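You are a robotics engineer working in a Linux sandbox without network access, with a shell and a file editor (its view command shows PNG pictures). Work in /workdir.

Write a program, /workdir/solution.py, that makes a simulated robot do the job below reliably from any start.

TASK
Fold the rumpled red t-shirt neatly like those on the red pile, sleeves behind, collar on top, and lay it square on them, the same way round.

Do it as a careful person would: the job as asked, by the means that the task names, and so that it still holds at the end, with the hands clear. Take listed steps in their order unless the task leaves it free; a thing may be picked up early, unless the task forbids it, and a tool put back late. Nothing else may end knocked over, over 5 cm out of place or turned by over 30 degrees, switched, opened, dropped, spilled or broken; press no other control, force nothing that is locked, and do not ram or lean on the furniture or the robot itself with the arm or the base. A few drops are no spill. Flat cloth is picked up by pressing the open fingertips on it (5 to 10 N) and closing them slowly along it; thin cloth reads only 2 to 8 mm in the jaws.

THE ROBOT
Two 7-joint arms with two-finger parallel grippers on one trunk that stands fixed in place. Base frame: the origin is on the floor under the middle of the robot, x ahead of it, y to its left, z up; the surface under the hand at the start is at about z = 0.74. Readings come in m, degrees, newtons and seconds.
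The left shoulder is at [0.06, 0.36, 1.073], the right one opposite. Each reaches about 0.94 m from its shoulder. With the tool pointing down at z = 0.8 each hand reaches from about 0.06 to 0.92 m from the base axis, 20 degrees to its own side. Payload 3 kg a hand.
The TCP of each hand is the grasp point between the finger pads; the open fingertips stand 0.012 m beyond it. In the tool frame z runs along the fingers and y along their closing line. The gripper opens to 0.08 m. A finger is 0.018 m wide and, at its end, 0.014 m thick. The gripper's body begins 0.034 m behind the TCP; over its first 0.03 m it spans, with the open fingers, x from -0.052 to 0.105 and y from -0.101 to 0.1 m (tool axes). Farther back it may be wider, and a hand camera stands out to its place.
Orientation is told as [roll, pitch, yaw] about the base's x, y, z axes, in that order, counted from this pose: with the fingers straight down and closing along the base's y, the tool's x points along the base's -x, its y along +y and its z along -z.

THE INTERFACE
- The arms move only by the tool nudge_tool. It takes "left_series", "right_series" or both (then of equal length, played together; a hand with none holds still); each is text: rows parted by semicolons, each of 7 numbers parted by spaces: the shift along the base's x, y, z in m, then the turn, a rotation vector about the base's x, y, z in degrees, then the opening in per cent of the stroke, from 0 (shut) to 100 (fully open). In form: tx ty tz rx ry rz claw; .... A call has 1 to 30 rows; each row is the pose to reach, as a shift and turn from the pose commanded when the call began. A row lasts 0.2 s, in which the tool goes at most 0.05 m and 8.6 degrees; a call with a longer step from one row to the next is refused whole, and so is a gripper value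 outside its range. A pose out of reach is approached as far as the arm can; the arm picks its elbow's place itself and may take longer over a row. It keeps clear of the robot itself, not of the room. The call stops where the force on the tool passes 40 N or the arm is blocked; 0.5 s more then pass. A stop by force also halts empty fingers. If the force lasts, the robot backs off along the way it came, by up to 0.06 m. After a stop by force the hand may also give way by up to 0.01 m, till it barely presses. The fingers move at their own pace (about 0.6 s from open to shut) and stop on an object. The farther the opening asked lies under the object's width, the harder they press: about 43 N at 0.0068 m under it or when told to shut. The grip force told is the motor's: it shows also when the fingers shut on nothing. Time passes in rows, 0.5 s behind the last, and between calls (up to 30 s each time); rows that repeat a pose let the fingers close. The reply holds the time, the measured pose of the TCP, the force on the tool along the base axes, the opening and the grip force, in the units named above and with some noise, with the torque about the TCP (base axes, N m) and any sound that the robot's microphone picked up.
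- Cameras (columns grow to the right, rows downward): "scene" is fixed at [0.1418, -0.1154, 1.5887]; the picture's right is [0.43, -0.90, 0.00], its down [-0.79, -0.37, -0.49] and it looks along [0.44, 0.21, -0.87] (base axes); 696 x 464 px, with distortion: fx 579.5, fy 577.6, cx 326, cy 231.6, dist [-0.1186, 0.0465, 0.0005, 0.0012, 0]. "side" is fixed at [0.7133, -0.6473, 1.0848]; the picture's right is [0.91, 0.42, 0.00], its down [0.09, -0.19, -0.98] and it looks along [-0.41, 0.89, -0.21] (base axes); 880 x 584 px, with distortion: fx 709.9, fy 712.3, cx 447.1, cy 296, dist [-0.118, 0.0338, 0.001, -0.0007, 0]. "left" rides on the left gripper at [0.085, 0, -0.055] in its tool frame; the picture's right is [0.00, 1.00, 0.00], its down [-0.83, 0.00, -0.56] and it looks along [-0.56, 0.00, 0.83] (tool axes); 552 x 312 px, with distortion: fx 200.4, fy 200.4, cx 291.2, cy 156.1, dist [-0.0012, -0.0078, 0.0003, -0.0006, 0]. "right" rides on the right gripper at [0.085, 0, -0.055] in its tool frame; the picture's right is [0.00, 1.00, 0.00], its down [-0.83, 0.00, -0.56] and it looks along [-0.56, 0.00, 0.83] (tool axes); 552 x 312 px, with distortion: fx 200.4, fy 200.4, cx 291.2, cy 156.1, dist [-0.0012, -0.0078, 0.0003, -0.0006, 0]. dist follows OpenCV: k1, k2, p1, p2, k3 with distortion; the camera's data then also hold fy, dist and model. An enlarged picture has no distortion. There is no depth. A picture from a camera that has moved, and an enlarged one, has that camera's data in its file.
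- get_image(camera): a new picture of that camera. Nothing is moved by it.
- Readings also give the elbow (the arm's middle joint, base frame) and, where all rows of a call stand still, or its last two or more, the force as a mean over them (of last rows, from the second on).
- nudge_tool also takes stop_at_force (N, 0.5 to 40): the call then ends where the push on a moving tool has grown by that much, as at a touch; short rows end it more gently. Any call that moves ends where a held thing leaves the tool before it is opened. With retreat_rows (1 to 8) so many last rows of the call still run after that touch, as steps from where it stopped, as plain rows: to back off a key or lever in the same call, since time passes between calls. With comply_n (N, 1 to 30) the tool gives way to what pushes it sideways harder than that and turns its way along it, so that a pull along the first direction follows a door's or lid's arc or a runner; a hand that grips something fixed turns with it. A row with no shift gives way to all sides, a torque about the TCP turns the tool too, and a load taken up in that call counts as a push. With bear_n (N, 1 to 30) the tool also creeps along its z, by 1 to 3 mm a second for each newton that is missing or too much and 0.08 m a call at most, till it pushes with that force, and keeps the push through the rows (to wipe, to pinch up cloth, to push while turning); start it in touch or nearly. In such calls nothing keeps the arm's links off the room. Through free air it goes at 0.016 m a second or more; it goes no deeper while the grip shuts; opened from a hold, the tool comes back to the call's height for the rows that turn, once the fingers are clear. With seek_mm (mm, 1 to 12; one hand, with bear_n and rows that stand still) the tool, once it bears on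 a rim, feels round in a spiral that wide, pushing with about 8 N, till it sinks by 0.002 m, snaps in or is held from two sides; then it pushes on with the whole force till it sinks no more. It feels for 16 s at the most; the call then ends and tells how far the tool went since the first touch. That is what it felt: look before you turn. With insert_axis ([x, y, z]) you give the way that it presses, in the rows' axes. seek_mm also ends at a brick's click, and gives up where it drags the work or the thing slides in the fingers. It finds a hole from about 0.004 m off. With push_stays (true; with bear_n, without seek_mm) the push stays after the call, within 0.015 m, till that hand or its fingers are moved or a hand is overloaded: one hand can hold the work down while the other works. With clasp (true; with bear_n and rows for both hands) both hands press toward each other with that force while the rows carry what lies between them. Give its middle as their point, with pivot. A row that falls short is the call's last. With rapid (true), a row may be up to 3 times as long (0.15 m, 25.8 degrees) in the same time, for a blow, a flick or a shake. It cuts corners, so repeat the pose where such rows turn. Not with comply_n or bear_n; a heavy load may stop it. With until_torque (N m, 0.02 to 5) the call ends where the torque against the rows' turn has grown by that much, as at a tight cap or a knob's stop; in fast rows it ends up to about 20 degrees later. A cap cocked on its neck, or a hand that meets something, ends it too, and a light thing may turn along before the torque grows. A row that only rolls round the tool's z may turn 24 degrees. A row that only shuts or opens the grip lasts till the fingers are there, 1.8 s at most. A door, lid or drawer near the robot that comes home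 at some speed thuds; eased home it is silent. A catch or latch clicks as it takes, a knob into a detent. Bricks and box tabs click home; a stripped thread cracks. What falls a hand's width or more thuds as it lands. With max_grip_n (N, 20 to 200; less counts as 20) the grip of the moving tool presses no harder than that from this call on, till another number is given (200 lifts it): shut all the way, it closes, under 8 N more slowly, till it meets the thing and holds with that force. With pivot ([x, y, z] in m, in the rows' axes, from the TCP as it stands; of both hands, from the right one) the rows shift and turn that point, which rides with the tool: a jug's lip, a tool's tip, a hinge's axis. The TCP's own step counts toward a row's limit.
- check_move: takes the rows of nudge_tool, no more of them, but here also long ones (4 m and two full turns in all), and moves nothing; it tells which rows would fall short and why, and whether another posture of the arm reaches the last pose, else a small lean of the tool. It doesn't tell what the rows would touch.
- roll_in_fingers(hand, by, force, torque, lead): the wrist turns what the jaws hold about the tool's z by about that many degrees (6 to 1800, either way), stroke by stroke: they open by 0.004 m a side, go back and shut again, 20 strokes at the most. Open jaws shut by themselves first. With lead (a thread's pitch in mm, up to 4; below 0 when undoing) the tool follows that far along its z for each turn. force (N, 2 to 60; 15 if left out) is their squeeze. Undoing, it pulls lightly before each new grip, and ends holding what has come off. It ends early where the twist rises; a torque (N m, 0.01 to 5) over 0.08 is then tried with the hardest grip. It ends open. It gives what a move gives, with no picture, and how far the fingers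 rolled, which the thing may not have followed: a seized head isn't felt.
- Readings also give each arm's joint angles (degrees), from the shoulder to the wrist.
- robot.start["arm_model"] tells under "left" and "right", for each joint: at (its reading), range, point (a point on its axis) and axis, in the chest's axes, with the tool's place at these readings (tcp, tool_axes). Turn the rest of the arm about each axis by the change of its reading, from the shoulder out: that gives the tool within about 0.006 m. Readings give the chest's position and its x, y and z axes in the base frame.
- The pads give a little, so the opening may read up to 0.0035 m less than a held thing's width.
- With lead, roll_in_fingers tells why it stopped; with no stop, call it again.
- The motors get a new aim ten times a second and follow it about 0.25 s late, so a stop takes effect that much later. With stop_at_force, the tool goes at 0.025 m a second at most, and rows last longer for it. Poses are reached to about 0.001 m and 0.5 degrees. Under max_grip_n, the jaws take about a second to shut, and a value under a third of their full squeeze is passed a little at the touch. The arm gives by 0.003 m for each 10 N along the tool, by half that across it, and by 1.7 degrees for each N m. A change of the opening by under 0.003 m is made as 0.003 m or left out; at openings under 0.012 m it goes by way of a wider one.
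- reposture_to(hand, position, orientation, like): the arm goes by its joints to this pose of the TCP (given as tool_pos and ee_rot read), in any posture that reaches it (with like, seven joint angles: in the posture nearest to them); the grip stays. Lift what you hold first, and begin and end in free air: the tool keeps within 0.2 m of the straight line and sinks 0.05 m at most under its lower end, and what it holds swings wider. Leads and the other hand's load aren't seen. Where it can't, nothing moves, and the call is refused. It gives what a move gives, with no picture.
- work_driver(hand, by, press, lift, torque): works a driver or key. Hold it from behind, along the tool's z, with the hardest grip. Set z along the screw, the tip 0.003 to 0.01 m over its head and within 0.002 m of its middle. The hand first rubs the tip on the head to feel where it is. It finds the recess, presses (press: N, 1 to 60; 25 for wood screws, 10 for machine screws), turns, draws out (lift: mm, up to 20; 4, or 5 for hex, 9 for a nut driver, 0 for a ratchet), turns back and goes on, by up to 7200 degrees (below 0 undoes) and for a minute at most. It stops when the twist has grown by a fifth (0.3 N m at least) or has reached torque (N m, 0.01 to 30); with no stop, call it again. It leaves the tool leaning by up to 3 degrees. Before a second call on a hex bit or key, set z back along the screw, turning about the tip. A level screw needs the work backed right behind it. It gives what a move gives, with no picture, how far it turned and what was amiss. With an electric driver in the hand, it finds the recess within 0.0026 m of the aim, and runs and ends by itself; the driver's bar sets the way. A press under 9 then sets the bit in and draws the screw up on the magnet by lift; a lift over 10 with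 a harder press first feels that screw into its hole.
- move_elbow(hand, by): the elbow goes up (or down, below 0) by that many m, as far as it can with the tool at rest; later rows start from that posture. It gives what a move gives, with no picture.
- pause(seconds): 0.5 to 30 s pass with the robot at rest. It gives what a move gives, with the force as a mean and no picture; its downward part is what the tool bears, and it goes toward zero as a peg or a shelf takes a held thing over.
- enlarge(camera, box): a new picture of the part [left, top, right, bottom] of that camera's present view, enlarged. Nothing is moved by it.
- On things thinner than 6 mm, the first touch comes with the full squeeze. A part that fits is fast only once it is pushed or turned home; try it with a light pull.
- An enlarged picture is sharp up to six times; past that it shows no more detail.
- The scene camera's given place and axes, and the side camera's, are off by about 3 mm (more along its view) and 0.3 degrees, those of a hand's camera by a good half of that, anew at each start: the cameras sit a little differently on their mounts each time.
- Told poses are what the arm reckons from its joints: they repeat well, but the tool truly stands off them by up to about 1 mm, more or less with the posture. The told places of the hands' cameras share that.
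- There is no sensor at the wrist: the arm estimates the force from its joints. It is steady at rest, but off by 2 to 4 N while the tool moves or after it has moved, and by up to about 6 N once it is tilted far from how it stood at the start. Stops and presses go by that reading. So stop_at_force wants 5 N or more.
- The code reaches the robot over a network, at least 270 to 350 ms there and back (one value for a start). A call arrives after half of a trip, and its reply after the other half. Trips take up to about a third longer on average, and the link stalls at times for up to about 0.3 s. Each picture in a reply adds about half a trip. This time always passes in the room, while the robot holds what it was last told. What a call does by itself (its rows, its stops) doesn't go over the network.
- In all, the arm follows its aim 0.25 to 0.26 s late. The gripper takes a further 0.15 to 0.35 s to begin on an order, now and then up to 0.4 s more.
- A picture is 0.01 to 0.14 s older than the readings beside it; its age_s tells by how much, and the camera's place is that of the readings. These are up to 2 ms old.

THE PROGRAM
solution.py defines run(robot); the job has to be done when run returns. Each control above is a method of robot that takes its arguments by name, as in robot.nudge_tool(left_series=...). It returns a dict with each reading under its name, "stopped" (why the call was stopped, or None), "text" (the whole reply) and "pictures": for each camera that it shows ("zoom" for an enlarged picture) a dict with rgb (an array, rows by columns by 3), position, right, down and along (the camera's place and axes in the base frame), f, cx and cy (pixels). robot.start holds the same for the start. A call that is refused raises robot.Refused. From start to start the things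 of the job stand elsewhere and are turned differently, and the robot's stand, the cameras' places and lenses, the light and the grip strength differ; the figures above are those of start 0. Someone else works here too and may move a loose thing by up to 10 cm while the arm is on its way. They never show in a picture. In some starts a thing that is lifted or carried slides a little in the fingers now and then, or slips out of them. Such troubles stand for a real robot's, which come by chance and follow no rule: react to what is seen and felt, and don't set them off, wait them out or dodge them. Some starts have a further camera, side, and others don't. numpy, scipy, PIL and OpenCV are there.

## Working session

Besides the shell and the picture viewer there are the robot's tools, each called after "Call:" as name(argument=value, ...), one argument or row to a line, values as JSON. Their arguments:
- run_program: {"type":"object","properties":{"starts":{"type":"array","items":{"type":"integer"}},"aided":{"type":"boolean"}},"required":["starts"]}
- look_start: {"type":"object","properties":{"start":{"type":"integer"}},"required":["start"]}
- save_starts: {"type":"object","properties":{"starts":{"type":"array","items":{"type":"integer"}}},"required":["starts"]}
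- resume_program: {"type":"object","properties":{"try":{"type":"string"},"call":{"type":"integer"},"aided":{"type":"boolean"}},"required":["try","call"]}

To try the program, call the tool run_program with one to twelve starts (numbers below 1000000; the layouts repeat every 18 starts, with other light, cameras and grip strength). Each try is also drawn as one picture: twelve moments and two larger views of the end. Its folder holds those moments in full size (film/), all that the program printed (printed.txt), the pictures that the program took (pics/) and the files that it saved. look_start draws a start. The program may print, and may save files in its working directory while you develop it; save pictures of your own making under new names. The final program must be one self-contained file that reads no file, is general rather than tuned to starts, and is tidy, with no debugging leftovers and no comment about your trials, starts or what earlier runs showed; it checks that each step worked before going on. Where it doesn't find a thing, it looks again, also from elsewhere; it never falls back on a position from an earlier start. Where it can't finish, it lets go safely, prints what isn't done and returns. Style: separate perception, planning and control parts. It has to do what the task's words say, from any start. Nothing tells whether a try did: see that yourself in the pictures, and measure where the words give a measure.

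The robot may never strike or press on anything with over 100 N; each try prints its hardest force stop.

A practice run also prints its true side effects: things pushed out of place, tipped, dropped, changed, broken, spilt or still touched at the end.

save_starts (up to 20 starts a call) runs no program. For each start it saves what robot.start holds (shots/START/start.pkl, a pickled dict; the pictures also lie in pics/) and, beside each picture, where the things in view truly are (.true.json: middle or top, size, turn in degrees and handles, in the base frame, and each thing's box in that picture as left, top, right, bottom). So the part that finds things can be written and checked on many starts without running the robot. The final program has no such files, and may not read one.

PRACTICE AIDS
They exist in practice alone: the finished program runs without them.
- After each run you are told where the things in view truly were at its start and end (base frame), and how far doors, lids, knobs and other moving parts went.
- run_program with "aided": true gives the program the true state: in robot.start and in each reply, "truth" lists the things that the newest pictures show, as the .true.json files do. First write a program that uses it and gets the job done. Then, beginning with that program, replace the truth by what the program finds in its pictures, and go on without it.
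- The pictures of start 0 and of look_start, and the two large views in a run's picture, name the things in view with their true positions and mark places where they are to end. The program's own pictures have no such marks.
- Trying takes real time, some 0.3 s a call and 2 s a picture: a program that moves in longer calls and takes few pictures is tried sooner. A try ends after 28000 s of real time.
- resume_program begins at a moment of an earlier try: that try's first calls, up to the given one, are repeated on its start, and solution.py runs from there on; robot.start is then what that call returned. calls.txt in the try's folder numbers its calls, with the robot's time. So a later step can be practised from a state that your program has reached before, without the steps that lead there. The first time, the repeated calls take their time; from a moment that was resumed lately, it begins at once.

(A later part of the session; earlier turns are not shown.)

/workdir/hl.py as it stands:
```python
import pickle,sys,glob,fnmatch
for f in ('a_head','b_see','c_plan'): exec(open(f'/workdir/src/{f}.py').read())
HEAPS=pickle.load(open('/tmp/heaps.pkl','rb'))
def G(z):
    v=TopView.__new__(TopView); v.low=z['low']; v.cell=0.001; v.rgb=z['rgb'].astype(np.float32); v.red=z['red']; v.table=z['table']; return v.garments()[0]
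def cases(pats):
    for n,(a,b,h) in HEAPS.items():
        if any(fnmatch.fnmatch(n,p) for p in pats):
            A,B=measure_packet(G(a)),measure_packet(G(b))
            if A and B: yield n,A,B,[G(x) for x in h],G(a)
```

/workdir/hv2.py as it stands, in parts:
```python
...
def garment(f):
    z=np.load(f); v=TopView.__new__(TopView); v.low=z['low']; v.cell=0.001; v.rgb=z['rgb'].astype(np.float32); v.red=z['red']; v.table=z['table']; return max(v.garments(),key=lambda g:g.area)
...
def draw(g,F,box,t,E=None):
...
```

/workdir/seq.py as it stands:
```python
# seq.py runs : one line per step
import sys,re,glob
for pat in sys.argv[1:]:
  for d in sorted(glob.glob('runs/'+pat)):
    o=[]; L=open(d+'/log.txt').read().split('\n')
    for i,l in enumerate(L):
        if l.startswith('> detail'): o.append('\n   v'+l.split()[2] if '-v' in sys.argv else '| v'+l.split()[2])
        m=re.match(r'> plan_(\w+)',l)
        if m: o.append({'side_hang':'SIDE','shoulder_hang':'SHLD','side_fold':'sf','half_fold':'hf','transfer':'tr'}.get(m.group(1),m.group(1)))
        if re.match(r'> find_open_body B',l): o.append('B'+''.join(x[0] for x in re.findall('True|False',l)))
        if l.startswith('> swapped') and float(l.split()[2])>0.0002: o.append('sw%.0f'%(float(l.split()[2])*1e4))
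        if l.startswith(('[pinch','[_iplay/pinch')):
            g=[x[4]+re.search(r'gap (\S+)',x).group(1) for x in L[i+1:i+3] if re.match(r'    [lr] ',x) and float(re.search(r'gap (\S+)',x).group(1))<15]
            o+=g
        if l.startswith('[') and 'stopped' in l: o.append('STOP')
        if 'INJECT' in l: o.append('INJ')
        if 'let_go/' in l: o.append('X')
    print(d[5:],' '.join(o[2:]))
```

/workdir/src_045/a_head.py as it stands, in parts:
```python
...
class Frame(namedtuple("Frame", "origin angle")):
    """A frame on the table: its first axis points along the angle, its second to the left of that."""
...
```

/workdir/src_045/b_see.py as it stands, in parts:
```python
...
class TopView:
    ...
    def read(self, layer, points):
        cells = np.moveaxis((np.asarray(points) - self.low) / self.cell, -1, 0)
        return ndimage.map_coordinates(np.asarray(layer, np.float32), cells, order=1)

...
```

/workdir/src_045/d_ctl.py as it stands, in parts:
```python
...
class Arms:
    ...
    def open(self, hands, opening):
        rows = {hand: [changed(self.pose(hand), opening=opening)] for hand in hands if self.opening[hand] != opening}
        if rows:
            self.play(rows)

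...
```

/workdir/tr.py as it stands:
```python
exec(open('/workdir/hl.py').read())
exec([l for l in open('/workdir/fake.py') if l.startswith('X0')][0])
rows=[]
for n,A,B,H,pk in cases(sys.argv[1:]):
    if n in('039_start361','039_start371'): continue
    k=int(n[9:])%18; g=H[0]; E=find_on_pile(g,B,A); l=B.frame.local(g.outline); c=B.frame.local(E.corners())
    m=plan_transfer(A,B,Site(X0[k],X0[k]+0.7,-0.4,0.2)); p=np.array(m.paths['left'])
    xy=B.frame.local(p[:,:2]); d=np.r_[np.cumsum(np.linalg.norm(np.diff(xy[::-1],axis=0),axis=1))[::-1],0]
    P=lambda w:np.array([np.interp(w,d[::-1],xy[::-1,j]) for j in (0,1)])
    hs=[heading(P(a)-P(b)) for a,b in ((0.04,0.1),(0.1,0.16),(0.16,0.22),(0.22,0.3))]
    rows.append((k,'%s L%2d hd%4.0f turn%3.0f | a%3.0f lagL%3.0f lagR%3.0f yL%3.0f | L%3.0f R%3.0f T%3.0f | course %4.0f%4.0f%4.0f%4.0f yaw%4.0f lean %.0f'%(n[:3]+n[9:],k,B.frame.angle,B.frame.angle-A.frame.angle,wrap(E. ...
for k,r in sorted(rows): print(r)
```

Call:
run_program(
  starts=[468,469,471,474,475,476,477,479,480,481,482,493],
)

```text
start 468: the program ran to its end; ended at 283 s after 149 calls; force stops 0; side effects: none; picture: runs/046_start468/film.png
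truly, at the start (base frame, m): red t-shirt middle [0.508, -0.002, 0.756], its own corners (two of the hem, then the upper outer ends) [[0.432, -0.047, 0.742], [0.603, -0.126, 0.752], [0.59, -0.022, 0.749], [0.538, 0.106, 0.741]], the middle of its top edge [0.59, -0.051, 0.747], 36% lying open; folded red t-shirt middle [0.606, 0.269, 0.77], turned -88.0 degrees; folded red t-shirt middle [0.612, 0.274, 0.75], turned -90.0 degrees; red clamp bar middle [0.522, -0.497, 0.758], turned 0.0 degrees; bar rest middle [0.522, -0.525, 0.746], turned -90.0 degrees; cork strip middle [0.522, -0.553, 0.755], turned 0.0 degrees
truly, at the end (base frame, m): red t-shirt middle [0.602, 0.264, 0.791], its own corners (two of the hem, then the upper outer ends) [[0.689, 0.3, 0.789], [0.684, 0.225, 0.79], [0.613, 0.29, 0.789], [0.609, 0.228, 0.79]], the middle of its top edge [0.699, 0.253, 0.786], 28% lying open; folded red t-shirt middle [0.602, 0.273, 0.77], turned -87.0 degrees
The shirt lies folded on the pile.

start 469: the program ran to its end; ended at 275 s after 136 calls; force stops 0; side effects: none; picture: runs/046_start469/film.png
truly, at the start (base frame, m): red t-shirt middle [0.604, 0.048, 0.756], its own corners (two of the hem, then the upper outer ends) [[0.549, -0.022, 0.742], [0.738, -0.032, 0.752], [0.688, 0.061, 0.749], [0.591, 0.16, 0.741]], the middle of its top edge [0.698, 0.033, 0.747], 36% lying open; folded red t-shirt middle [0.585, 0.383, 0.77], turned -72.0 degrees; folded red t-shirt middle [0.588, 0.393, 0.75], turned -74.0 degrees; red clamp bar middle [0.522, -0.447, 0.758], turned 0.0 degrees; bar rest middle [0.522, -0.475, 0.746], turned -90.0 degrees; cork strip middle [0.522, -0.503, 0.755], turned 0.0 degrees
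truly, at the end (base frame, m): red t-shirt middle [0.578, 0.381, 0.792], its own corners (two of the hem, then the upper outer ends) [[0.644, 0.407, 0.789], [0.656, 0.355, 0.79], [0.576, 0.42, 0.794], [0.627, 0.369, 0.791]], the middle of its top edge [0.677, 0.414, 0.782], 31% lying open; folded red t-shirt middle [0.584, 0.383, 0.77], turned -72.0 degrees; red clamp bar middle [0.522, -0.447, 0.758], turned 0.0 degrees; folded red t-shirt middle [0.588, 0.393, 0.75], turned -74.0 degrees
The shirt lies folded on the pile.

start 471: the program ran to its end; ended at 526 s after 255 calls; force stops 0; side effects: none; picture: runs/046_start471/film.png
truly, at the start (base frame, m): red t-shirt middle [0.498, -0.024, 0.756], its own corners (two of the hem, then the upper outer ends) [[0.416, -0.06, 0.742], [0.577, -0.159, 0.752], [0.577, -0.053, 0.749], [0.54, 0.08, 0.741]], the middle of its top edge [0.573, -0.083, 0.747], 36% lying open; folded red t-shirt middle [0.416, 0.387, 0.77], turned -91.0 degrees; folded red t-shirt middle [0.422, 0.392, 0.75], turned -93.0 degrees; red clamp bar middle [0.472, -0.447, 0.758], turned 0.0 degrees; bar rest middle [0.472, -0.475, 0.746], turned -90.0 degrees; cork strip middle [0.472, -0.503, 0.755], turned 0.0 degrees
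truly, at the end (base frame, m): red t-shirt middle [0.414, 0.387, 0.793], its own corners (two of the hem, then the upper outer ends) [[0.499, 0.435, 0.791], [0.49, 0.362, 0.792], [0.43, 0.407, 0.79], [0.425, 0.351, 0.792]], the middle of its top edge [0.511, 0.376, 0.784], 27% lying open; folded red t-shirt middle [0.416, 0.387, 0.77], turned -91.0 degrees; folded red t-shirt middle [0.422, 0.392, 0.75], turned -93.0 degrees; red clamp bar middle [0.472, -0.447, 0.758], turned 0.0 degrees; bar rest middle [0.472, -0.475, 0.746], turned -90.0 degrees; cork strip middle [0.472, -0.503, 0.755], turned 0.0 degrees
The shirt lies folded on the pile.

start 474: the program ran to its end; ended at 249 s after 132 calls; force stops 0; side effects: none; picture: runs/046_start474/film.png
truly, at the start (base frame, m): red t-shirt middle [0.509, -0.001, 0.756], its own corners (two of the hem, then the upper outer ends) [[0.451, -0.068, 0.742], [0.639, -0.089, 0.752], [0.593, 0.006, 0.749], [0.503, 0.111, 0.741]], the middle of its top edge [0.602, -0.022, 0.747], 37% lying open; folded red t-shirt middle [0.554, 0.352, 0.77], turned -59.0 degrees; folded red t-shirt middle [0.554, 0.358, 0.75], turned -61.0 degrees; red clamp bar middle [0.472, -0.447, 0.758], turned 0.0 degrees; bar rest middle [0.472, -0.475, 0.746], turned -90.0 degrees; cork strip middle [0.472, -0.503, 0.755], turned 0.0 degrees
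truly, at the end (base frame, m): red t-shirt middle [0.537, 0.336, 0.792], its own corners (two of the hem, then the upper outer ends) [[0.603, 0.397, 0.787], [0.628, 0.351, 0.79], [0.533, 0.366, 0.799], [0.516, 0.352, 0.785]], the middle of its top edge [0.619, 0.373, 0.788], 28% lying open; folded red t-shirt middle [0.53, 0.356, 0.77], turned -53.0 degrees; red clamp bar middle [0.472, -0.447, 0.758], turned 0.0 degrees; folded red t-shirt middle [0.542, 0.357, 0.75], turned -56.0 degrees; bar rest middle [0.472, -0.475, 0.746], turned -90.0 degrees; cork strip middle [0.472, -0.503, 0.755], turned 0.0 degrees
The shirt lies folded on the pile.

start 475: the program ran to its end; ended at 264 s after 122 calls; force stops 0; side effects: none; picture: runs/046_start475/film.png
truly, at the start (base frame, m): red t-shirt middle [0.682, 0.0, 0.756], its own corners (two of the hem, then the upper outer ends) [[0.611, -0.052, 0.742], [0.79, -0.113, 0.752], [0.766, -0.01, 0.749], [0.7, 0.111, 0.741]], the middle of its top edge [0.769, -0.04, 0.747], 36% lying open; folded red t-shirt middle [0.777, 0.395, 0.77], turned -74.0 degrees; folded red t-shirt middle [0.781, 0.405, 0.75], turned -76.0 degrees; red clamp bar middle [0.672, -0.447, 0.758], turned 0.0 degrees; bar rest middle [0.672, -0.475, 0.746], turned -90.0 degrees; cork strip middle [0.672, -0.503, 0.755], turned 0.0 degrees
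truly, at the end (base frame, m): red t-shirt middle [0.783, 0.395, 0.794], its own corners (two of the hem, then the upper outer ends) [[0.836, 0.486, 0.791], [0.858, 0.391, 0.791], [0.806, 0.427, 0.789], [0.798, 0.381, 0.791]], the middle of its top edge [0.879, 0.416, 0.784], 27% lying open
The shirt lies folded on the pile.

start 476: the program ran to its end; ended at 231 s after 119 calls; force stops 0; side effects: none; picture: runs/046_start476/film.png
truly, at the start (base frame, m): red t-shirt middle [0.543, 0.038, 0.756], its own corners (two of the hem, then the upper outer ends) [[0.457, 0.015, 0.742], [0.601, -0.107, 0.752], [0.617, -0.003, 0.749], [0.601, 0.134, 0.741]], the middle of its top edge [0.608, -0.031, 0.747], 37% lying open; folded red t-shirt middle [0.467, 0.285, 0.77], turned -79.0 degrees; folded red t-shirt middle [0.472, 0.295, 0.75], turned -82.0 degrees; red clamp bar middle [0.472, -0.447, 0.758], turned 0.0 degrees
truly, at the end (base frame, m): red t-shirt middle [0.462, 0.29, 0.793], its own corners (two of the hem, then the upper outer ends) [[0.512, 0.328, 0.791], [0.537, 0.275, 0.789], [0.475, 0.313, 0.795], [0.485, 0.262, 0.789]], the middle of its top edge [0.566, 0.308, 0.781], 29% lying open; folded red t-shirt middle [0.467, 0.285, 0.77], turned -79.0 degrees; folded red t-shirt middle [0.472, 0.295, 0.75], turned -82.0 degrees; red clamp bar middle [0.472, -0.447, 0.758], turned 0.0 degrees; bar rest middle [0.472, -0.475, 0.746], turned -90.0 degrees; cork strip middle [0.472, -0.503, 0.755], turned 0.0 degrees
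The shirt lies folded on the pile.

start 477: the program ran to its end; ended at 248 s after 119 calls; force stops 0; side effects: none; picture: runs/046_start477/film.png
truly, at the start (base frame, m): red t-shirt middle [0.552, 0.112, 0.756], its own corners (two of the hem, then the upper outer ends) [[0.492, 0.046, 0.742], [0.679, 0.02, 0.752], [0.637, 0.117, 0.749], [0.549, 0.224, 0.741]], the middle of its top edge [0.645, 0.088, 0.747], 36% lying open; folded red t-shirt middle [0.653, 0.429, 0.77], turned -60.0 degrees; red clamp bar middle [0.572, -0.347, 0.758], turned 0.0 degrees; folded red t-shirt middle [0.654, 0.436, 0.75], turned -63.0 degrees; bar rest middle [0.572, -0.375, 0.746], turned -90.0 degrees; cork strip middle [0.572, -0.403, 0.755], turned 0.0 degrees
truly, at the end (base frame, m): red t-shirt middle [0.645, 0.431, 0.794], its own corners (two of the hem, then the upper outer ends) [[0.707, 0.491, 0.791], [0.736, 0.443, 0.791], [0.667, 0.46, 0.789], [0.605, 0.43, 0.786]], the middle of its top edge [0.717, 0.484, 0.791], 27% lying open; red clamp bar middle [0.572, -0.347, 0.758], turned 0.0 degrees; cork strip middle [0.572, -0.403, 0.755], turned 0.0 degrees; bar rest middle [0.572, -0.375, 0.746], turned -90.0 degrees
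The shirt lies folded on the pile.

start 479: the program ran to its end; ended at 224 s after 121 calls; force stops 0; side effects: none; picture: runs/046_start479/film.png
truly, at the start (base frame, m): red t-shirt middle [0.505, 0.039, 0.756], its own corners (two of the hem, then the upper outer ends) [[0.441, -0.023, 0.742], [0.626, -0.06, 0.752], [0.589, 0.039, 0.749], [0.508, 0.151, 0.741]], the middle of its top edge [0.596, 0.01, 0.747], 37% lying open; red clamp bar middle [0.472, -0.497, 0.758], turned 0.0 degrees; bar rest middle [0.472, -0.525, 0.746], turned -90.0 degrees; cork strip middle [0.472, -0.553, 0.755], turned 0.0 degrees; folded red t-shirt middle [0.489, 0.362, 0.77], turned -101.0 degrees; folded red t-shirt middle [0.493, 0.365, 0.75], turned -103.0 degrees
truly, at the end (base frame, m): red t-shirt middle [0.485, 0.364, 0.794], its own corners (two of the hem, then the upper outer ends) [[0.567, 0.359, 0.788], [0.552, 0.309, 0.794], [0.51, 0.384, 0.8], [0.476, 0.38, 0.785]], the middle of its top edge [0.573, 0.339, 0.788], 28% lying open; folded red t-shirt middle [0.488, 0.362, 0.77], turned -101.0 degrees; folded red t-shirt middle [0.493, 0.365, 0.75], turned -103.0 degrees; red clamp bar middle [0.472, -0.497, 0.758], turned 0.0 degrees
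The shirt lies folded on the pile.

start 480: the program ran to its end; ended at 304 s after 151 calls; force stops 0; side effects: none; picture: runs/046_start480/film.png
truly, at the start (base frame, m): red t-shirt middle [0.516, 0.021, 0.756], its own corners (two of the hem, then the upper outer ends) [[0.434, -0.014, 0.742], [0.595, -0.114, 0.752], [0.595, -0.009, 0.749], [0.558, 0.124, 0.741]], the middle of its top edge [0.591, -0.038, 0.747], 36% lying open; folded red t-shirt middle [0.458, 0.425, 0.77], turned -95.0 degrees; folded red t-shirt middle [0.463, 0.429, 0.75], turned -97.0 degrees; red clamp bar middle [0.472, -0.397, 0.758], turned 0.0 degrees; bar rest middle [0.472, -0.425, 0.746], turned -90.0 degrees; cork strip middle [0.472, -0.453, 0.755], turned 0.0 degrees
truly, at the end (base frame, m): red t-shirt middle [0.452, 0.421, 0.792], its own corners (two of the hem, then the upper outer ends) [[0.544, 0.452, 0.787], [0.528, 0.382, 0.795], [0.465, 0.449, 0.794], [0.463, 0.402, 0.785]], the middle of its top edge [0.543, 0.394, 0.794], 28% lying open; folded red t-shirt middle [0.458, 0.425, 0.77], turned -95.0 degrees; red clamp bar middle [0.472, -0.397, 0.758], turned 0.0 degrees; folded red t-shirt middle [0.463, 0.429, 0.75], turned -97.0 degrees; cork strip middle [0.472, -0.453, 0.755], turned 0.0 degrees; bar rest middle [0.472, -0.425, 0.746], turned -90.0 degrees
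The shirt lies folded on the pile.

start 481: the program ran to its end; ended at 303 s after 149 calls; force stops 0; side effects: none; picture: runs/046_start481/film.png
truly, at the start (base frame, m): red t-shirt middle [0.604, -0.023, 0.756], its own corners (two of the hem, then the upper outer ends) [[0.527, -0.066, 0.742], [0.696, -0.149, 0.752], [0.686, -0.045, 0.749], [0.636, 0.084, 0.741]], the middle of its top edge [0.685, -0.074, 0.747], 36% lying open; folded red t-shirt middle [0.567, 0.385, 0.77], turned -63.0 degrees; folded red t-shirt middle [0.569, 0.393, 0.75], turned -65.0 degrees; red clamp bar middle [0.522, -0.447, 0.758], turned 0.0 degrees; bar rest middle [0.522, -0.475, 0.746], turned -90.0 degrees; cork strip middle [0.522, -0.503, 0.755], turned 0.0 degrees
truly, at the end (base frame, m): red t-shirt middle [0.559, 0.375, 0.792], its own corners (two of the hem, then the upper outer ends) [[0.622, 0.432, 0.787], [0.641, 0.382, 0.788], [0.55, 0.406, 0.795], [0.593, 0.358, 0.789]], the middle of its top edge [0.649, 0.413, 0.787], 28% lying open; folded red t-shirt middle [0.557, 0.389, 0.77], turned -61.0 degrees; red clamp bar middle [0.522, -0.447, 0.758], turned 0.0 degrees; folded red t-shirt middle [0.565, 0.395, 0.75], turned -64.0 degrees
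The shirt lies folded on the pile.

start 482: the program ran to its end; ended at 225 s after 119 calls; force stops 0; side effects: none; picture: runs/046_start482/film.png
truly, at the start (base frame, m): red t-shirt middle [0.569, 0.0, 0.756], its own corners (two of the hem, then the upper outer ends) [[0.499, -0.053, 0.742], [0.678, -0.112, 0.752], [0.653, -0.01, 0.749], [0.586, 0.111, 0.741]], the middle of its top edge [0.656, -0.039, 0.747], 36% lying open; folded red t-shirt middle [0.457, 0.339, 0.77], turned -83.0 degrees; folded red t-shirt middle [0.463, 0.347, 0.75], turned -85.0 degrees; red clamp bar middle [0.522, -0.497, 0.758], turned 0.0 degrees; bar rest middle [0.522, -0.525, 0.746], turned -90.0 degrees; cork strip middle [0.522, -0.553, 0.755], turned 0.0 degrees
truly, at the end (base frame, m): red t-shirt middle [0.461, 0.336, 0.793], its own corners (two of the hem, then the upper outer ends) [[0.544, 0.35, 0.791], [0.54, 0.306, 0.792], [0.469, 0.366, 0.802], [0.471, 0.344, 0.788]], the middle of its top edge [0.558, 0.346, 0.785], 27% lying open; folded red t-shirt middle [0.457, 0.339, 0.77], turned -83.0 degrees; folded red t-shirt middle [0.463, 0.348, 0.75], turned -85.0 degrees
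The shirt lies folded on the pile.

start 493: the program ran to its end; ended at 264 s after 122 calls; force stops 0; side effects: none; picture: runs/046_start493/film.png
truly, at the start (base frame, m): red t-shirt middle [0.682, 0.0, 0.756], its own corners (two of the hem, then the upper outer ends) [[0.611, -0.053, 0.742], [0.79, -0.113, 0.752], [0.766, -0.011, 0.749], [0.7, 0.111, 0.741]], the middle of its top edge [0.769, -0.04, 0.747], 36% lying open; folded red t-shirt middle [0.777, 0.394, 0.77], turned -74.0 degrees; folded red t-shirt middle [0.781, 0.405, 0.75], turned -77.0 degrees; red clamp bar middle [0.672, -0.447, 0.758], turned 0.0 degrees; bar rest middle [0.672, -0.475, 0.746], turned -90.0 degrees; cork strip middle [0.672, -0.503, 0.755], turned 0.0 degrees
truly, at the end (base frame, m): red t-shirt middle [0.779, 0.398, 0.793], its own corners (two of the hem, then the upper outer ends) [[0.848, 0.405, 0.787], [0.864, 0.384, 0.788], [0.792, 0.43, 0.798], [0.77, 0.39, 0.785]], the middle of its top edge [0.87, 0.432, 0.785], 29% lying open
The shirt lies folded on the pile.
```

```bash
cd /workdir; python3 ev.py '046_*'; python3 seq.py '046_*' | cut -c1-200
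```

```text
046_start468 looks 11/2 pile 190x169 hd   0 pk 177x182 | ang  -1 mis  5 | over L   3   4 R   9  15 fold   2 top   5
046_start469 looks 10/1 pile 187x168 hd  18 pk 204x184 | ang  -3 mis  8 | over L   9   8 R   6  16 fold   8 top   9
046_start471 looks 17/1 pile 190x170 hd  -0 pk 190x174 | ang   0 mis  5 | over L  -1   7 R  -3   3 fold  -2 top  10
046_start474 looks 10/2 pile 189x170 hd  31 pk 180x183 | ang  -1 mis 17 | over L   4   9 R   9  11 fold  17 top -12
046_start475 looks  9/1 pile 189x169 hd  16 pk 180x174 | ang   3 mis 14 | over L  -3   1 R   3   5 fold  -2 top  17
046_start476 looks  9/1 pile 187x169 hd  10 pk 186x184 | ang   5 mis 16 | over L  13  12 R   2   1 fold   4 top  14
046_start477 looks  9/1 pile 190x169 hd  29 pk 193x180 | ang   2 mis 14 | over L   7  10 R  -6   2 fold   3 top   5
046_start479 looks  9/1 pile 189x170 hd -11 pk 192x181 | ang   0 mis  6 | over L  13   7 R   3   7 fold  -2 top   6
046_start480 looks 11/2 pile 187x169 hd  -5 pk 191x181 | ang   0 mis  5 | over L   3   2 R   8  13 fold   2 top   1
046_start481 looks 11/2 pile 188x168 hd  27 pk 185x179 | ang   2 mis 11 | over L   3   8 R   8   3 fold  10 top  -3
046_start482 looks  9/1 pile 188x170 hd   7 pk 190x170 | ang  -1 mis 10 | over L   0  -2 R  -1   6 fold  -1 top  12
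046_start493 looks  9/1 pile 189x170 hd  15 pk 179x180 | ang   2 mis 10 | over L   5  15 R   3   5 fold  -1 top  17
046_start468 SIDE l2.5 r2.1 | v3 SHLD l2.3 r2.3 | v4 BTF SHLD l2.5 r2.7 | v5 BTT sf l2.1 r1.9 | v6 sf l2.5 r2.1 | v7 hf l2.9 r3.2 | v8 | v9 tr l8.9 | v10 tug l5.5 | v11
046_start469 SIDE l2.3 r2.3 | v3 SHLD l2.3 r3.0 | v4 BTF SHLD l2.3 r3.0 | v5 BTT sf l3.0 r2.1 | v6 sf l1.8 r2.5 | v7 hf l2.5 r3.2 | v8 | v9 tr l6.2 | v10
046_start471 SIDE l2.4 r2.6 | v3 SHLD l2.7 r3.2 | v4 BFF SIDE l3.5 r2.9 | v5 BFF SHLD l2.1 r2.2 | v6 BFF SIDE l3.4 r2.6 | v7 BFF SHLD l3.4 r2.2 | v8 BFF SIDE l2.6 r3.4 | v9 BFF SHLD l2.2 r2.4 | v10 BF
046_start474 SIDE l2.0 r2.3 | v3 SHLD l2.2 r2.3 | v4 BTT sf l2.0 r2.2 | v5 sf l2.0 r2.2 | v6 hf l2.0 r2.1 | v7 | v8 tr l7.0 | v9 tug l7.2 | v10
046_start475 SIDE l2.0 r3.0 | v3 SHLD l2.2 r2.5 | v4 BTT sf l2.5 r3.5 | v5 sf l2.5 r3.0 | v6 hf l2.5 r5.0 | v7 | v8 tr l5.3 | v9
046_start476 SIDE l2.4 r2.1 | v3 SHLD l2.4 r2.4 | v4 BTT sf l2.4 r2.4 | v5 sf l2.4 r3.0 | v6 hf l3.3 r3.3 | v7 | v8 tr l6.0 | v9
046_start477 SIDE l2.4 r2.5 | v3 SHLD l2.3 r2.4 | v4 BTT sf l2.0 r2.2 | v5 sf l2.2 r2.2 | v6 hf l4.9 r3.6 | v7 | v8 tr l7.7 | v9
046_start479 SIDE l2.0 r2.4 | v3 SHLD l2.4 r2.4 | v4 BTT sf l2.0 r2.7 | v5 sf l2.4 r2.4 | v6 hf l2.7 r2.0 | v7 | v8 tr l6.1 | v9
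046_start480 SIDE l1.8 r2.9 | v3 SHLD l2.1 r2.2 | v4 BTF SHLD l2.0 r2.4 | v5 BTT sf l2.1 r2.4 | v6 sf l1.8 r2.2 | v7 hf l1.8 r5.3 | v8 | v9 tr l4.3 | v10 tug l6.2 | v11
046_start481 SIDE l2.3 r2.7 | v3 SHLD l2.3 r2.3 | v4 BTF SHLD l3.5 r2.3 | v5 BTT sf l2.3 r2.0 | v6 sf l2.3 r2.3 | v7 hf l2.3 r4.7 | v8 | v9 tr l7.4 | v10 tug l6.2 | v11
046_start482 SIDE l2.0 r2.5 | v3 SHLD l2.0 r2.0 | v4 BTT sf l2.2 r2.2 | v5 sf l2.2 r2.8 | v6 hf l2.5 r3.1 | v7 | v8 tr l5.0 | v9
046_start493 SIDE l2.5 r2.8 | v3 SHLD l2.5 r2.2 | v4 BTT sf l1.9 r2.2 | v5 sf l2.5 r2.8 | v6 hf l2.5 r6.2 | v7 | v8 tr l5.0 | v9
```

View /workdir/view/a.png

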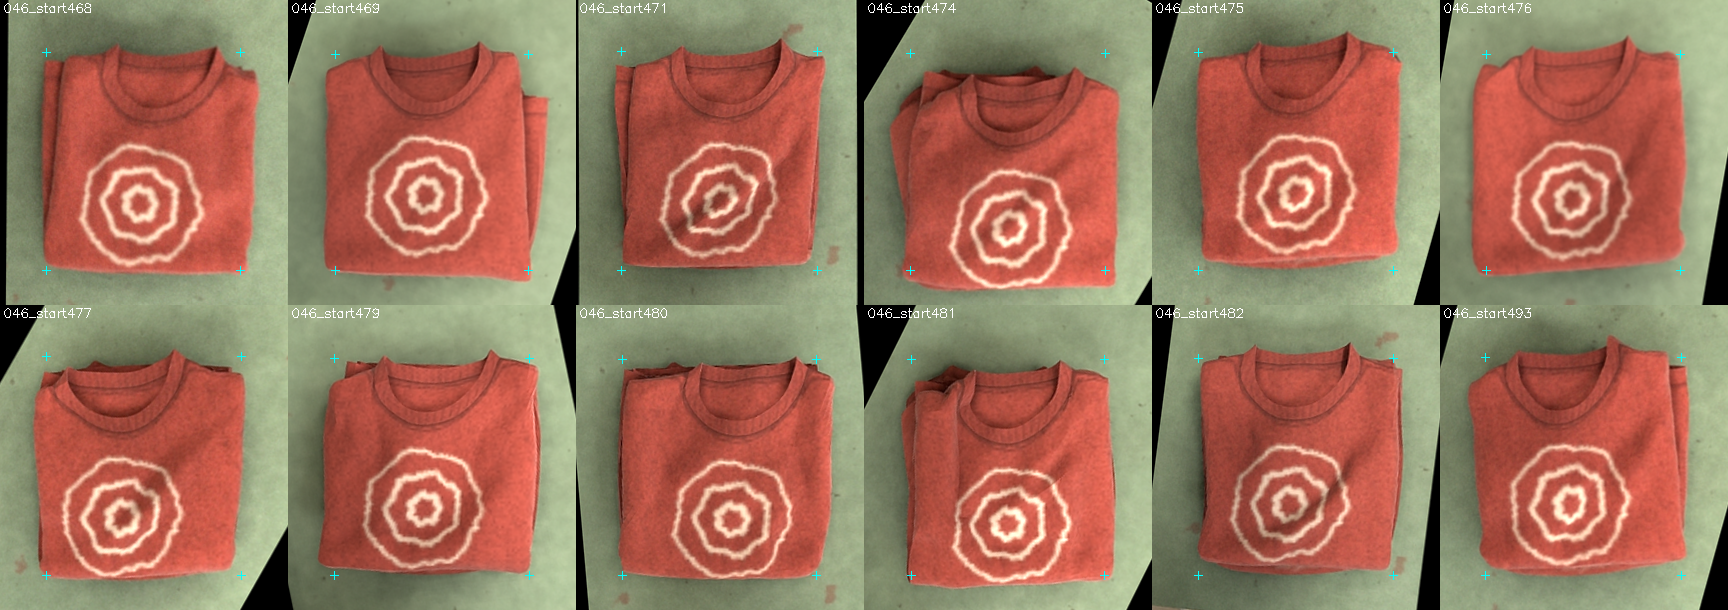

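```bash
cd /workdir; cat hv2.py | head -40; python3 hv2.py '046_start474' '046_start481' '046_start468' '046_start480'; for s in 474 481; do grep -A400 'plan_transfer' runs/046_start$s/log.txt | grep -v '^\[go\|^\[open\|swapped' | cut -c1-170 | head -44; done
```

```text
# hv2.py runs: every look at a packet or the heap of dev runs -> view/a.png
import sys,glob,re
for f in ('a_head','b_see','c_plan'): exec(open(f'/workdir/src/{f}.py').read())
def garment(f):
    z=np.load(f); v=TopView.__new__(TopView); v.low=z['low']; v.cell=0.001; v.rgb=z['rgb'].astype(np.float32); v.red=z['red']; v.table=z['table']; return max(v.garments(),key=lambda g:g.area)
num=lambda l:[float(x) for x in re.findall(r'-?\d+\.\d+',l)]
def draw(g,F,box,t,E=None):
    S=640; a,b=np.meshgrid(np.arange(0.245,-0.045,-1/S),np.arange(0.135,-0.135,-1/S),indexing='ij'); w=F.world(np.stack([a,b],-1))
    rgb=g.view.rgb*(190/np.percentile(g.view.rgb[g.mask,0],80)); c=((w-g.view.low)*1000).astype(np.float32)
    im=np.clip(cv2.remap(rgb,c[...,1],c[...,0],cv2.INTER_CUBIC),0,255).astype(np.uint8)
    px=lambda l:np.stack([(0.135-l[:,1])*S,(0.245-l[:,0])*S],1).astype(np.int32)
    for p in px(np.array([(0,-.085),(0,.085),(.189,.085),(.189,-.085)])): cv2.drawMarker(im,tuple(map(int,p)),(0,255,255),0,7)
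    if E: 
        for p in px(F.local(E.corners())): cv2.circle(im,tuple(map(int,p)),2,(255,255,0),-1)
    cv2.putText(im,t,(2,10),0,.36,(255,255,255)); return im
tiles=[]
for pat in sys.argv[1:]:
  for d in sorted(glob.glob('runs/'+pat)):
    L=[l for l in open(d+'/log.txt').read().split('\n') if l.startswith('> ')]; n=0; packs=[]; B=None; new=False; done=set()
    for i,l in enumerate(L):
        if l.startswith('> detail'): n=int(l.split()[2])
        if l.startswith('> measure_packet P') and n>1:
            p=num(l); P=Packet(Frame(np.array(p[:2]),p[2]),p[3],p[4],0,0); packs.append((n,P))
            nxt=[x for x in L[i+1:i+4] if x.startswith('> plan')]
            if not L[i+1].startswith('> plan_transfer'):
                ok=bool(nxt) and nxt[0].startswith('> plan_transfer')
                tiles.append(draw(garment(d+'/v%02d.npz'%n),P.frame,0,'%s v%d %s %.0fx%.0f'%(d[14:],n,'pk' if ok else 'REJ',p[3]*1e3,p[4]*1e3)))
            else: B=P
        if l.startswith('> find_on_pile') and n not in done:
            done.add(n); p=num(l); E=Packet(Frame(np.array(p[:2]),p[2]),p[3],p[4],0,0); g=garment(d+'/v%02d.npz'%n)
            act=[x.split()[1][5:]+('-' if 'None' in x[:22] else '') for x in L[i+1:i+3] if x.startswith('> plan')]
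            tiles.append(draw(g,B.frame,0,'a%.0f m%.0f o%.0f %s'%(wrap(E.frame.angle-B.frame.angle),E.misfit(B)*1e3,overhang(g,B)*1e3,' '.join(act)),E))
C=11; tiles+=[tiles[0]*0]*(-len(tiles)%C if len(tiles)>C else 0)
cv2.imwrite('view/a.png',np.vstack([np.hstack(tiles[i:i+C]) for i in range(0,len(tiles),C)])[...,::-1])
> plan_transfer M[{l:(0.587 0.007 0.767 48.678 8.068 -7.094 42.000)} {l:l[(0.587 0.007 0.767 48.678 8.068 -7.094 0.000) (0.723 0.046 0.775 9.292 0.000 -0.000 0.000) (0.73
    l 0.587 0.007 0.857 | 49 8 -7 | F 0 -1 0 | gap 80.0 | el 0.23 0.21 1.31 | q 44 29 -10 116 14 25 72
    l 0.587 0.007 0.857 | 49 8 -7 | F -0 -1 0 | gap 33.5 | el 0.23 0.21 1.31 | q 44 29 -10 116 14 25 72
[pinch/take] t=199.0 real=667 
    l 0.587 0.007 0.766 | 49 8 -7 | F -1 -2 2 | gap 33.5 | el 0.27 0.19 1.26 | q 41 40 -6 113 17 16 69
[pinch/take] t=201.5 real=690 
    l 0.588 0.006 0.763 | 49 8 -7 | F -0 -2 6 | gap 7.0 | el 0.27 0.19 1.26 | q 41 41 -6 113 17 16 69
[carry_out] t=214.5 real=825 
    l 0.459 0.391 0.809 | 109 -0 -0 | F 0 -2 2 | gap 6.0 | el 0.20 0.33 1.37 | q 25 12 -25 155 20 16 90
[release/carry_out] t=217.1 real=849 
    l 0.480 0.382 0.899 | 109 -0 -0 | F -0 0 1 | gap 36.0 | el 0.12 0.38 1.39 | q 30 -4 -34 152 -4 31 109
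    l 0.551 0.295 1.115 | -90 0 15 | F -1 -1 -1 | gap 36.0 | el 0.09 0.34 1.40 | q -5 -9 17 122 -13 70 -74
    l 0.551 0.295 1.115 | -90 0 15 | F -1 -1 -1 | gap 80.0 | el 0.09 0.34 1.40 | q -5 -9 17 122 -13 70 -74
> detail 9 G((0.543 0.359) a0.035 p31.2)
> find_on_pile P[F[(0.477 0.315) 39.8] 0.1777 0.1832 (0.004 -0.093 0.005 -0.094 0.007 -0.095 0.009 -0.096) (0.013 -0.034 0.012 -0.034 0.012 -0.033 0.011 -0.032)]
> plan_tug M[{l:(0.535 0.264 0.807 -50.226 8.257 6.873 42.000)} {l:l[(0.535 0.264 0.822 -50.226 8.257 6.873 0.000) (0.529 0.251 0.825 -59.226 0.000 0.000 0.000) (0.529 0.
    l 0.534 0.263 0.897 | -50 8 7 | F 0 -0 3 | gap 80.0 | el 0.17 0.35 1.38 | q -5 5 17 144 -23 26 -19
    l 0.535 0.263 0.897 | -50 8 7 | F -0 -0 2 | gap 33.5 | el 0.17 0.35 1.38 | q -5 5 17 144 -23 26 -19
[pinch/take] t=233.1 real=877 
    l 0.535 0.264 0.807 | -50 8 7 | F 0 -0 2 | gap 33.5 | el 0.24 0.34 1.34 | q 3 20 6 141 -40 16 -4
[pinch/take] t=235.5 real=902 
    l 0.536 0.265 0.803 | -50 8 7 | F 1 -1 8 | gap 7.2 | el 0.25 0.34 1.34 | q 3 20 5 141 -40 16 -4
[carry_out] t=237.8 real=925 
    l 0.528 0.251 0.809 | -59 -0 -0 | F -1 -1 6 | gap 6.2 | el 0.25 0.36 1.34 | q -11 20 21 140 -19 22 -32
[release/carry_out] t=240.3 real=942 
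    l 0.512 0.242 0.898 | -59 -0 -0 | F -1 -0 -0 | gap 36.1 | el 0.16 0.35 1.38 | q -15 4 29 144 -3 33 -42
    l 0.543 0.302 1.115 | -90 0 15 | F 0 -2 -0 | gap 36.1 | el 0.08 0.36 1.40 | q 13 -11 -1 124 -16 70 -72
    l 0.543 0.301 1.115 | -90 0 15 | F 0 -1 -0 | gap 80.0 | el 0.08 0.36 1.40 | q 13 -11 -1 124 -16 70 -72
> detail 10 G((0.541 0.345) a0.034 p32.8)
> find_on_pile P[F[(0.462 0.296) 30.8] 0.1757 0.1832 (0.002 -0.093 0.003 -0.094 0.005 -0.095 0.007 -0.096) (0.011 -0.034 0.010 -0.034 0.010 -0.033 0.009 -0.032)]
    l 0.420 0.320 1.160 | -90 0 0 | F -1 -1 2 | gap 80.0 | el -0.06 0.38 1.38 | q 7 -36 -1 140 -0 76 -83
> plan_transfer M[{l:(0.600 0.030 0.767 45.322 7.639 -7.554 42.000)} {l:l[(0.600 0.030 0.767 45.322 7.639 -7.554 0.000) (0.732 0.062 0.775 7.260 0.000 -0.000 0.000) (0.74
    l 0.599 0.030 0.857 | 45 8 -7 | F 0 1 1 | gap 80.0 | el 0.23 0.22 1.31 | q 44 29 -12 117 18 26 63
    l 0.600 0.030 0.857 | 45 8 -7 | F 0 1 1 | gap 33.9 | el 0.23 0.22 1.31 | q 44 29 -12 116 18 26 63
[pinch/take] t=249.7 real=918 
    l 0.600 0.030 0.767 | 45 7 -8 | F -0 -0 1 | gap 33.9 | el 0.27 0.19 1.26 | q 41 40 -8 113 24 18 58
[pinch/take] t=255.9 real=970 
    l 0.601 0.028 0.758 | 46 7 -8 | F -2 1 6 | gap 7.4 | el 0.27 0.19 1.25 | q 40 42 -8 112 25 17 58
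[carry_out] t=268.4 real=1063 
    l 0.478 0.431 0.807 | 114 0 0 | F -0 -1 1 | gap 6.2 | el 0.22 0.33 1.36 | q 28 16 -32 150 28 18 84
[release/carry_out] t=270.9 real=1074 
    l 0.475 0.423 0.898 | 114 -0 0 | F -1 -0 -0 | gap 36.3 | el 0.12 0.39 1.39 | q 37 -4 -46 152 -7 31 110
    l 0.566 0.329 1.115 | -90 -0 15 | F -1 1 0 | gap 36.3 | el 0.10 0.34 1.40 | q -8 -8 16 121 -14 69 -77
    l 0.566 0.329 1.115 | -90 -0 15 | F -1 1 1 | gap 80.0 | el 0.10 0.34 1.40 | q -8 -8 16 121 -14 69 -77
> detail 10 G((0.566 0.402) a0.035 p29.5)
> find_on_pile P[F[(0.497 0.365) 38.6] 0.1784 0.1788 (0.003 -0.091 0.005 -0.091 0.007 -0.091 0.009 -0.091) (0.023 -0.038 0.022 -0.037 0.022 -0.036 0.021 -0.035)]
> plan_tug M[{l:(0.552 0.313 0.807 -51.424 8.399 6.699 42.000)} {l:l[(0.552 0.313 0.822 -51.424 8.399 6.699 0.000) (0.539 0.292 0.825 -63.424 0.000 0.000 0.000) (0.539 0.
    l 0.552 0.313 0.897 | -51 9 7 | F -1 0 1 | gap 80.0 | el 0.17 0.36 1.38 | q -9 6 14 143 -22 25 -27
    l 0.552 0.313 0.897 | -51 9 7 | F -1 0 1 | gap 33.5 | el 0.17 0.36 1.38 | q -9 6 14 143 -22 25 -27
[pinch/take] t=287.9 real=1097 
    l 0.550 0.312 0.807 | -52 9 7 | F -2 -0 0 | gap 33.5 | el 0.25 0.36 1.34 | q -4 20 6 140 -39 14 -12
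[pinch/take] t=289.9 real=1112 
    l 0.552 0.314 0.802 | -51 8 7 | F -2 1 6 | gap 6.2 | el 0.25 0.36 1.34 | q -4 21 6 140 -40 14 -12
[carry_out] t=292.2 real=1131 
    l 0.539 0.292 0.809 | -63 -0 -0 | F -2 1 2 | gap 5.9 | el 0.24 0.38 1.34 | q -17 21 22 139 -20 23 -41
[release/carry_out] t=294.6 real=1143 
    l 0.523 0.284 0.898 | -63 -0 -0 | F -2 2 -0 | gap 35.9 | el 0.16 0.36 1.38 | q -21 4 30 143 -4 33 -51
    l 0.565 0.345 1.115 | -90 0 15 | F -2 0 -1 | gap 35.9 | el 0.10 0.34 1.40 | q -11 -8 17 122 -13 68 -79
    l 0.565 0.345 1.115 | -90 0 15 | F -2 0 -1 | gap 79.6 | el 0.10 0.34 1.40 | q -11 -8 17 122 -13 68 -79
> detail 11 G((0.561 0.383) a0.033 p30.6)
> find_on_pile P[F[(0.481 0.338) 28.6] 0.1734 0.1788 (-0.002 -0.091 0.000 -0.091 0.002 -0.091 0.004 -0.091) (0.018 -0.038 0.017 -0.037 0.017 -0.036 0.016 -0.035)]
    l 0.420 0.320 1.160 | -90 0 0 | F -0 1 0 | gap 79.6 | el -0.06 0.37 1.38 | q 7 -36 -0 140 -0 76 -84
```

View /workdir/view/a.png

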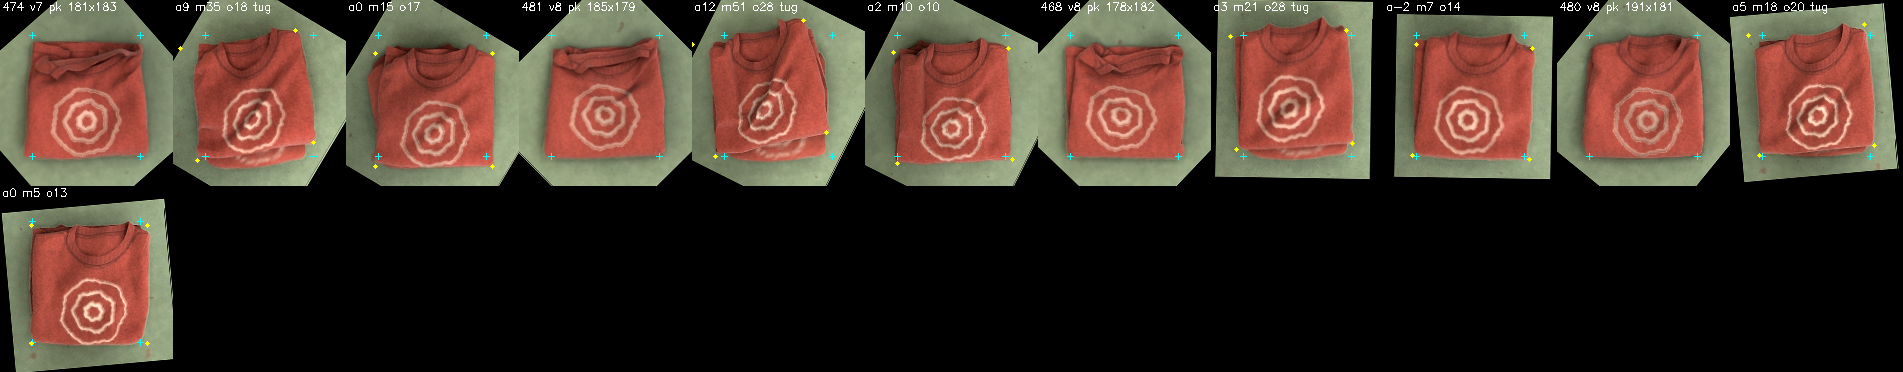

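```bash
cd /workdir; python3 - <<'E'
import numpy as np,cv2
exec(open('hv2.py').read().split("tiles=[]")[0].replace('S=640','S=1500'))
T=[]
for d,vs,F in (('046_start481',(10,11),Frame(np.array([0.485,0.345]),27)),('046_start474',(9,10),Frame(np.array([0.475,0.305]),31))):
    for v in vs: T.append(draw(garment(f'runs/{d}/v{v:02d}.npz'),F,0,f'{d} v{v}'))
cv2.imwrite('view/a.png',np.hstack(T)[...,::-1])
E
```

```text
(no output)
```

View /workdir/view/a.png

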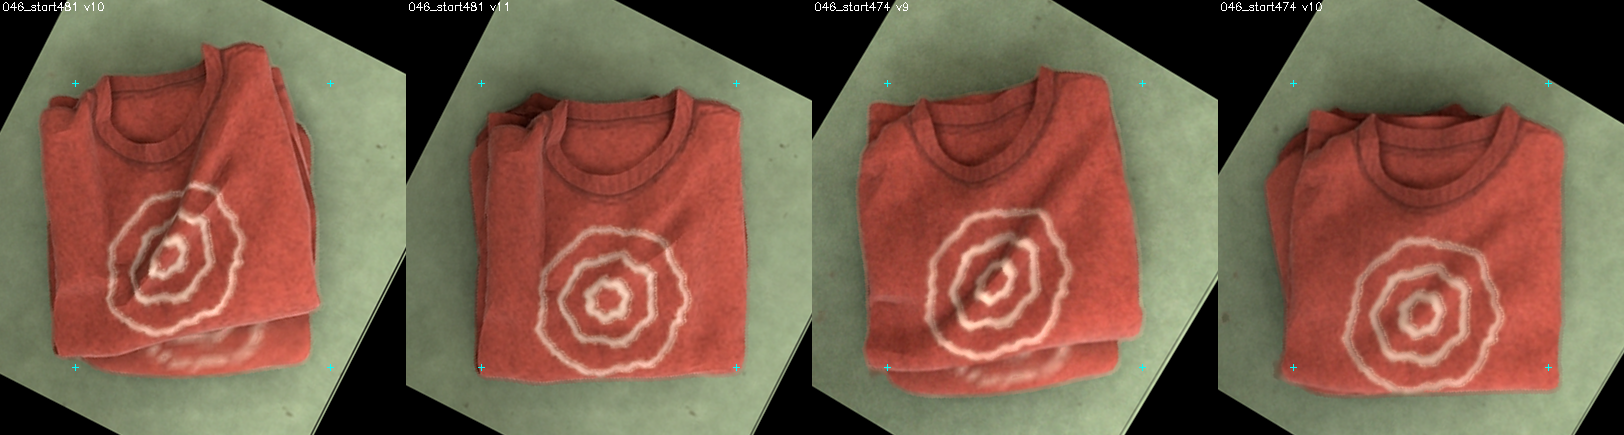

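```bash
cd /workdir; ls runs/046_start474; head -c 600 runs/046_start474/printed.txt; cat ev.py | head -30
```

```text
calls.txt
film
film.png
log.txt
pics
printed.txt
solution.py
v01.npz
v02.npz
v03.npz
v04.npz
v05.npz
v06.npz
v07.npz
v08.npz
v09.npz
v10.npz
The shirt lies folded on the pile.
# ev.py runs: end state of clean-build runs from their saved zoom pictures -> view/a.png
import sys,glob,json
from PIL import Image
for f in ('a_head','b_see'): exec(open(f'/workdir/src/{f}.py').read())
src=open('/workdir/pl.py').read(); exec(src[src.index('def ring'):src.index('tiles=[]')])
def pic(f):
    p=json.load(open(f[:-4]+'.json')); p['rgb']=np.array(Image.open(f).convert('RGB')); return p
def mid(p,z):
    h,w=p['rgb'].shape[:2]; r=np.array(p['along'])+np.array(p['right'])*(w/2-p['cx'])/p['f']+np.array(p['down'])*(h/2-p['cy'])/p['f']
    return (np.array(p['position'])+r*(z-p['position'][2])/r[2])[:2]
def gar(p,z):
    c=mid(p,z); return TopView([p],z,c-0.2,c+0.2).garments()[0]
tiles=[]; both='-p' in sys.argv
for pat in sys.argv[1:]:
  for d in sorted(glob.glob('runs/'+pat)):
    P=[pic(f) for f in sorted(glob.glob(d+'/pics/*_zoom.png'),key=lambda f:int(f.split('/')[-1].split('_')[0]))]
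    last=mid(P[-1],PILE_Z); far=[i for i,p in enumerate(P) if distance(mid(p,PILE_Z),last)>0.13]
    k=far[-1]
    if k+2>=len(P): print(d,'no transfer'); continue
    pk,pile,end=gar(P[k],CLOTH_Z),gar(P[k+1],PILE_Z-0.005),gar(P[-1],PILE_Z+0.012); A,B=measure_packet(pk),measure_packet(pile)
    E=find_on_pile(end,B,A); loc=B.frame.local(end.outline)
    side=lambda a,s:(s*loc[np.abs(loc[:,0]-a)<0.012,1]).max()-B.width/2
    print('%s looks %2d/%d pile %.0fx%.0f hd %3.0f pk %.0fx%.0f | ang %3.0f mis %2.0f | over L %3.0f %3.0f R %3.0f %3.0f fold %3.0f top %3.0f'%(d[5:],len(P),len(P)-k-2,B.length*1e3,B.width*1e3,B.frame.angle,A.length*1e3,A.width*1e3,wrap(E.frame.angle-B.frame.angle),E.misfit(B)*1e3,*(1e3*np.array([side(0.03,1),side(0.15,1),side(0.03,-1),side(0.15,-1),-loc[:,0].min(),loc[:,0].max()-B.length]))))
    if both: tiles.append(draw(pk,A.frame,(B.length,B.width),d[5:]))
    tiles.append(draw(end,B.frame,(B.length,B.width),d[5:]))
C=6; tiles+=[tiles[0]*0]*(-len(tiles)%C if len(tiles)>C else 0)
cv2.imwrite('view/a.png',np.vstack([np.hstack(tiles[i:i+C]) for i in range(0,len(tiles),C)])[...,::-1])
```

```bash
cd /workdir; cat heaps.py; python3 heaps.py; python3 tr.py '045_*' '046_*' | cut -c1-125
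```

```text
# collects (packet, pile, heap looks) of all runs with a transfer -> /tmp/heaps.pkl
import pickle
exec(open('/workdir/ev.py').read().split("tiles=[]; both")[0])
def V(p,z,c=None):
    c=mid(p,z); v=TopView([p],z,c-0.2,c+0.2); return dict(rgb=v.rgb.astype(np.float16),low=v.low,red=v.red,table=v.table)
try: out=pickle.load(open('/tmp/heaps.pkl','rb'))
except Exception: out={}
for pat in sys.argv[1:]:
  for d in sorted(glob.glob('runs/'+pat)):
    if d[5:] in out: continue
    P=[pic(f) for f in sorted(glob.glob(d+'/pics/*_zoom.png'),key=lambda f:int(f.split('/')[-1].split('_')[0]))]
    if len(P)<3: continue
    try:
        ks=[]
        for i,p in enumerate(P[:-2]):
            g=gar(p,CLOTH_Z)
            if g.area<0.045 and distance(g.centre,mid(P[i+1],PILE_Z))>0.2 and measure_packet(g) and distance(mid(P[i+2],PILE_Z),mid(P[i+1],PILE_Z))<0.13: ks.append(i)
        k=ks[-1]
        H=[p for p in P[k+2:] if distance(mid(p,PILE_Z),mid(P[k+1],PILE_Z))<0.13]
        out[d[5:]]=(V(P[k],CLOTH_Z),V(P[k+1],PILE_Z-0.005),[V(p,PILE_Z+0.012) for p in H])
    except Exception as e: print(d,repr(e))
pickle.dump(out,open('/tmp/heaps.pkl','wb')); print(len(out))
82
```

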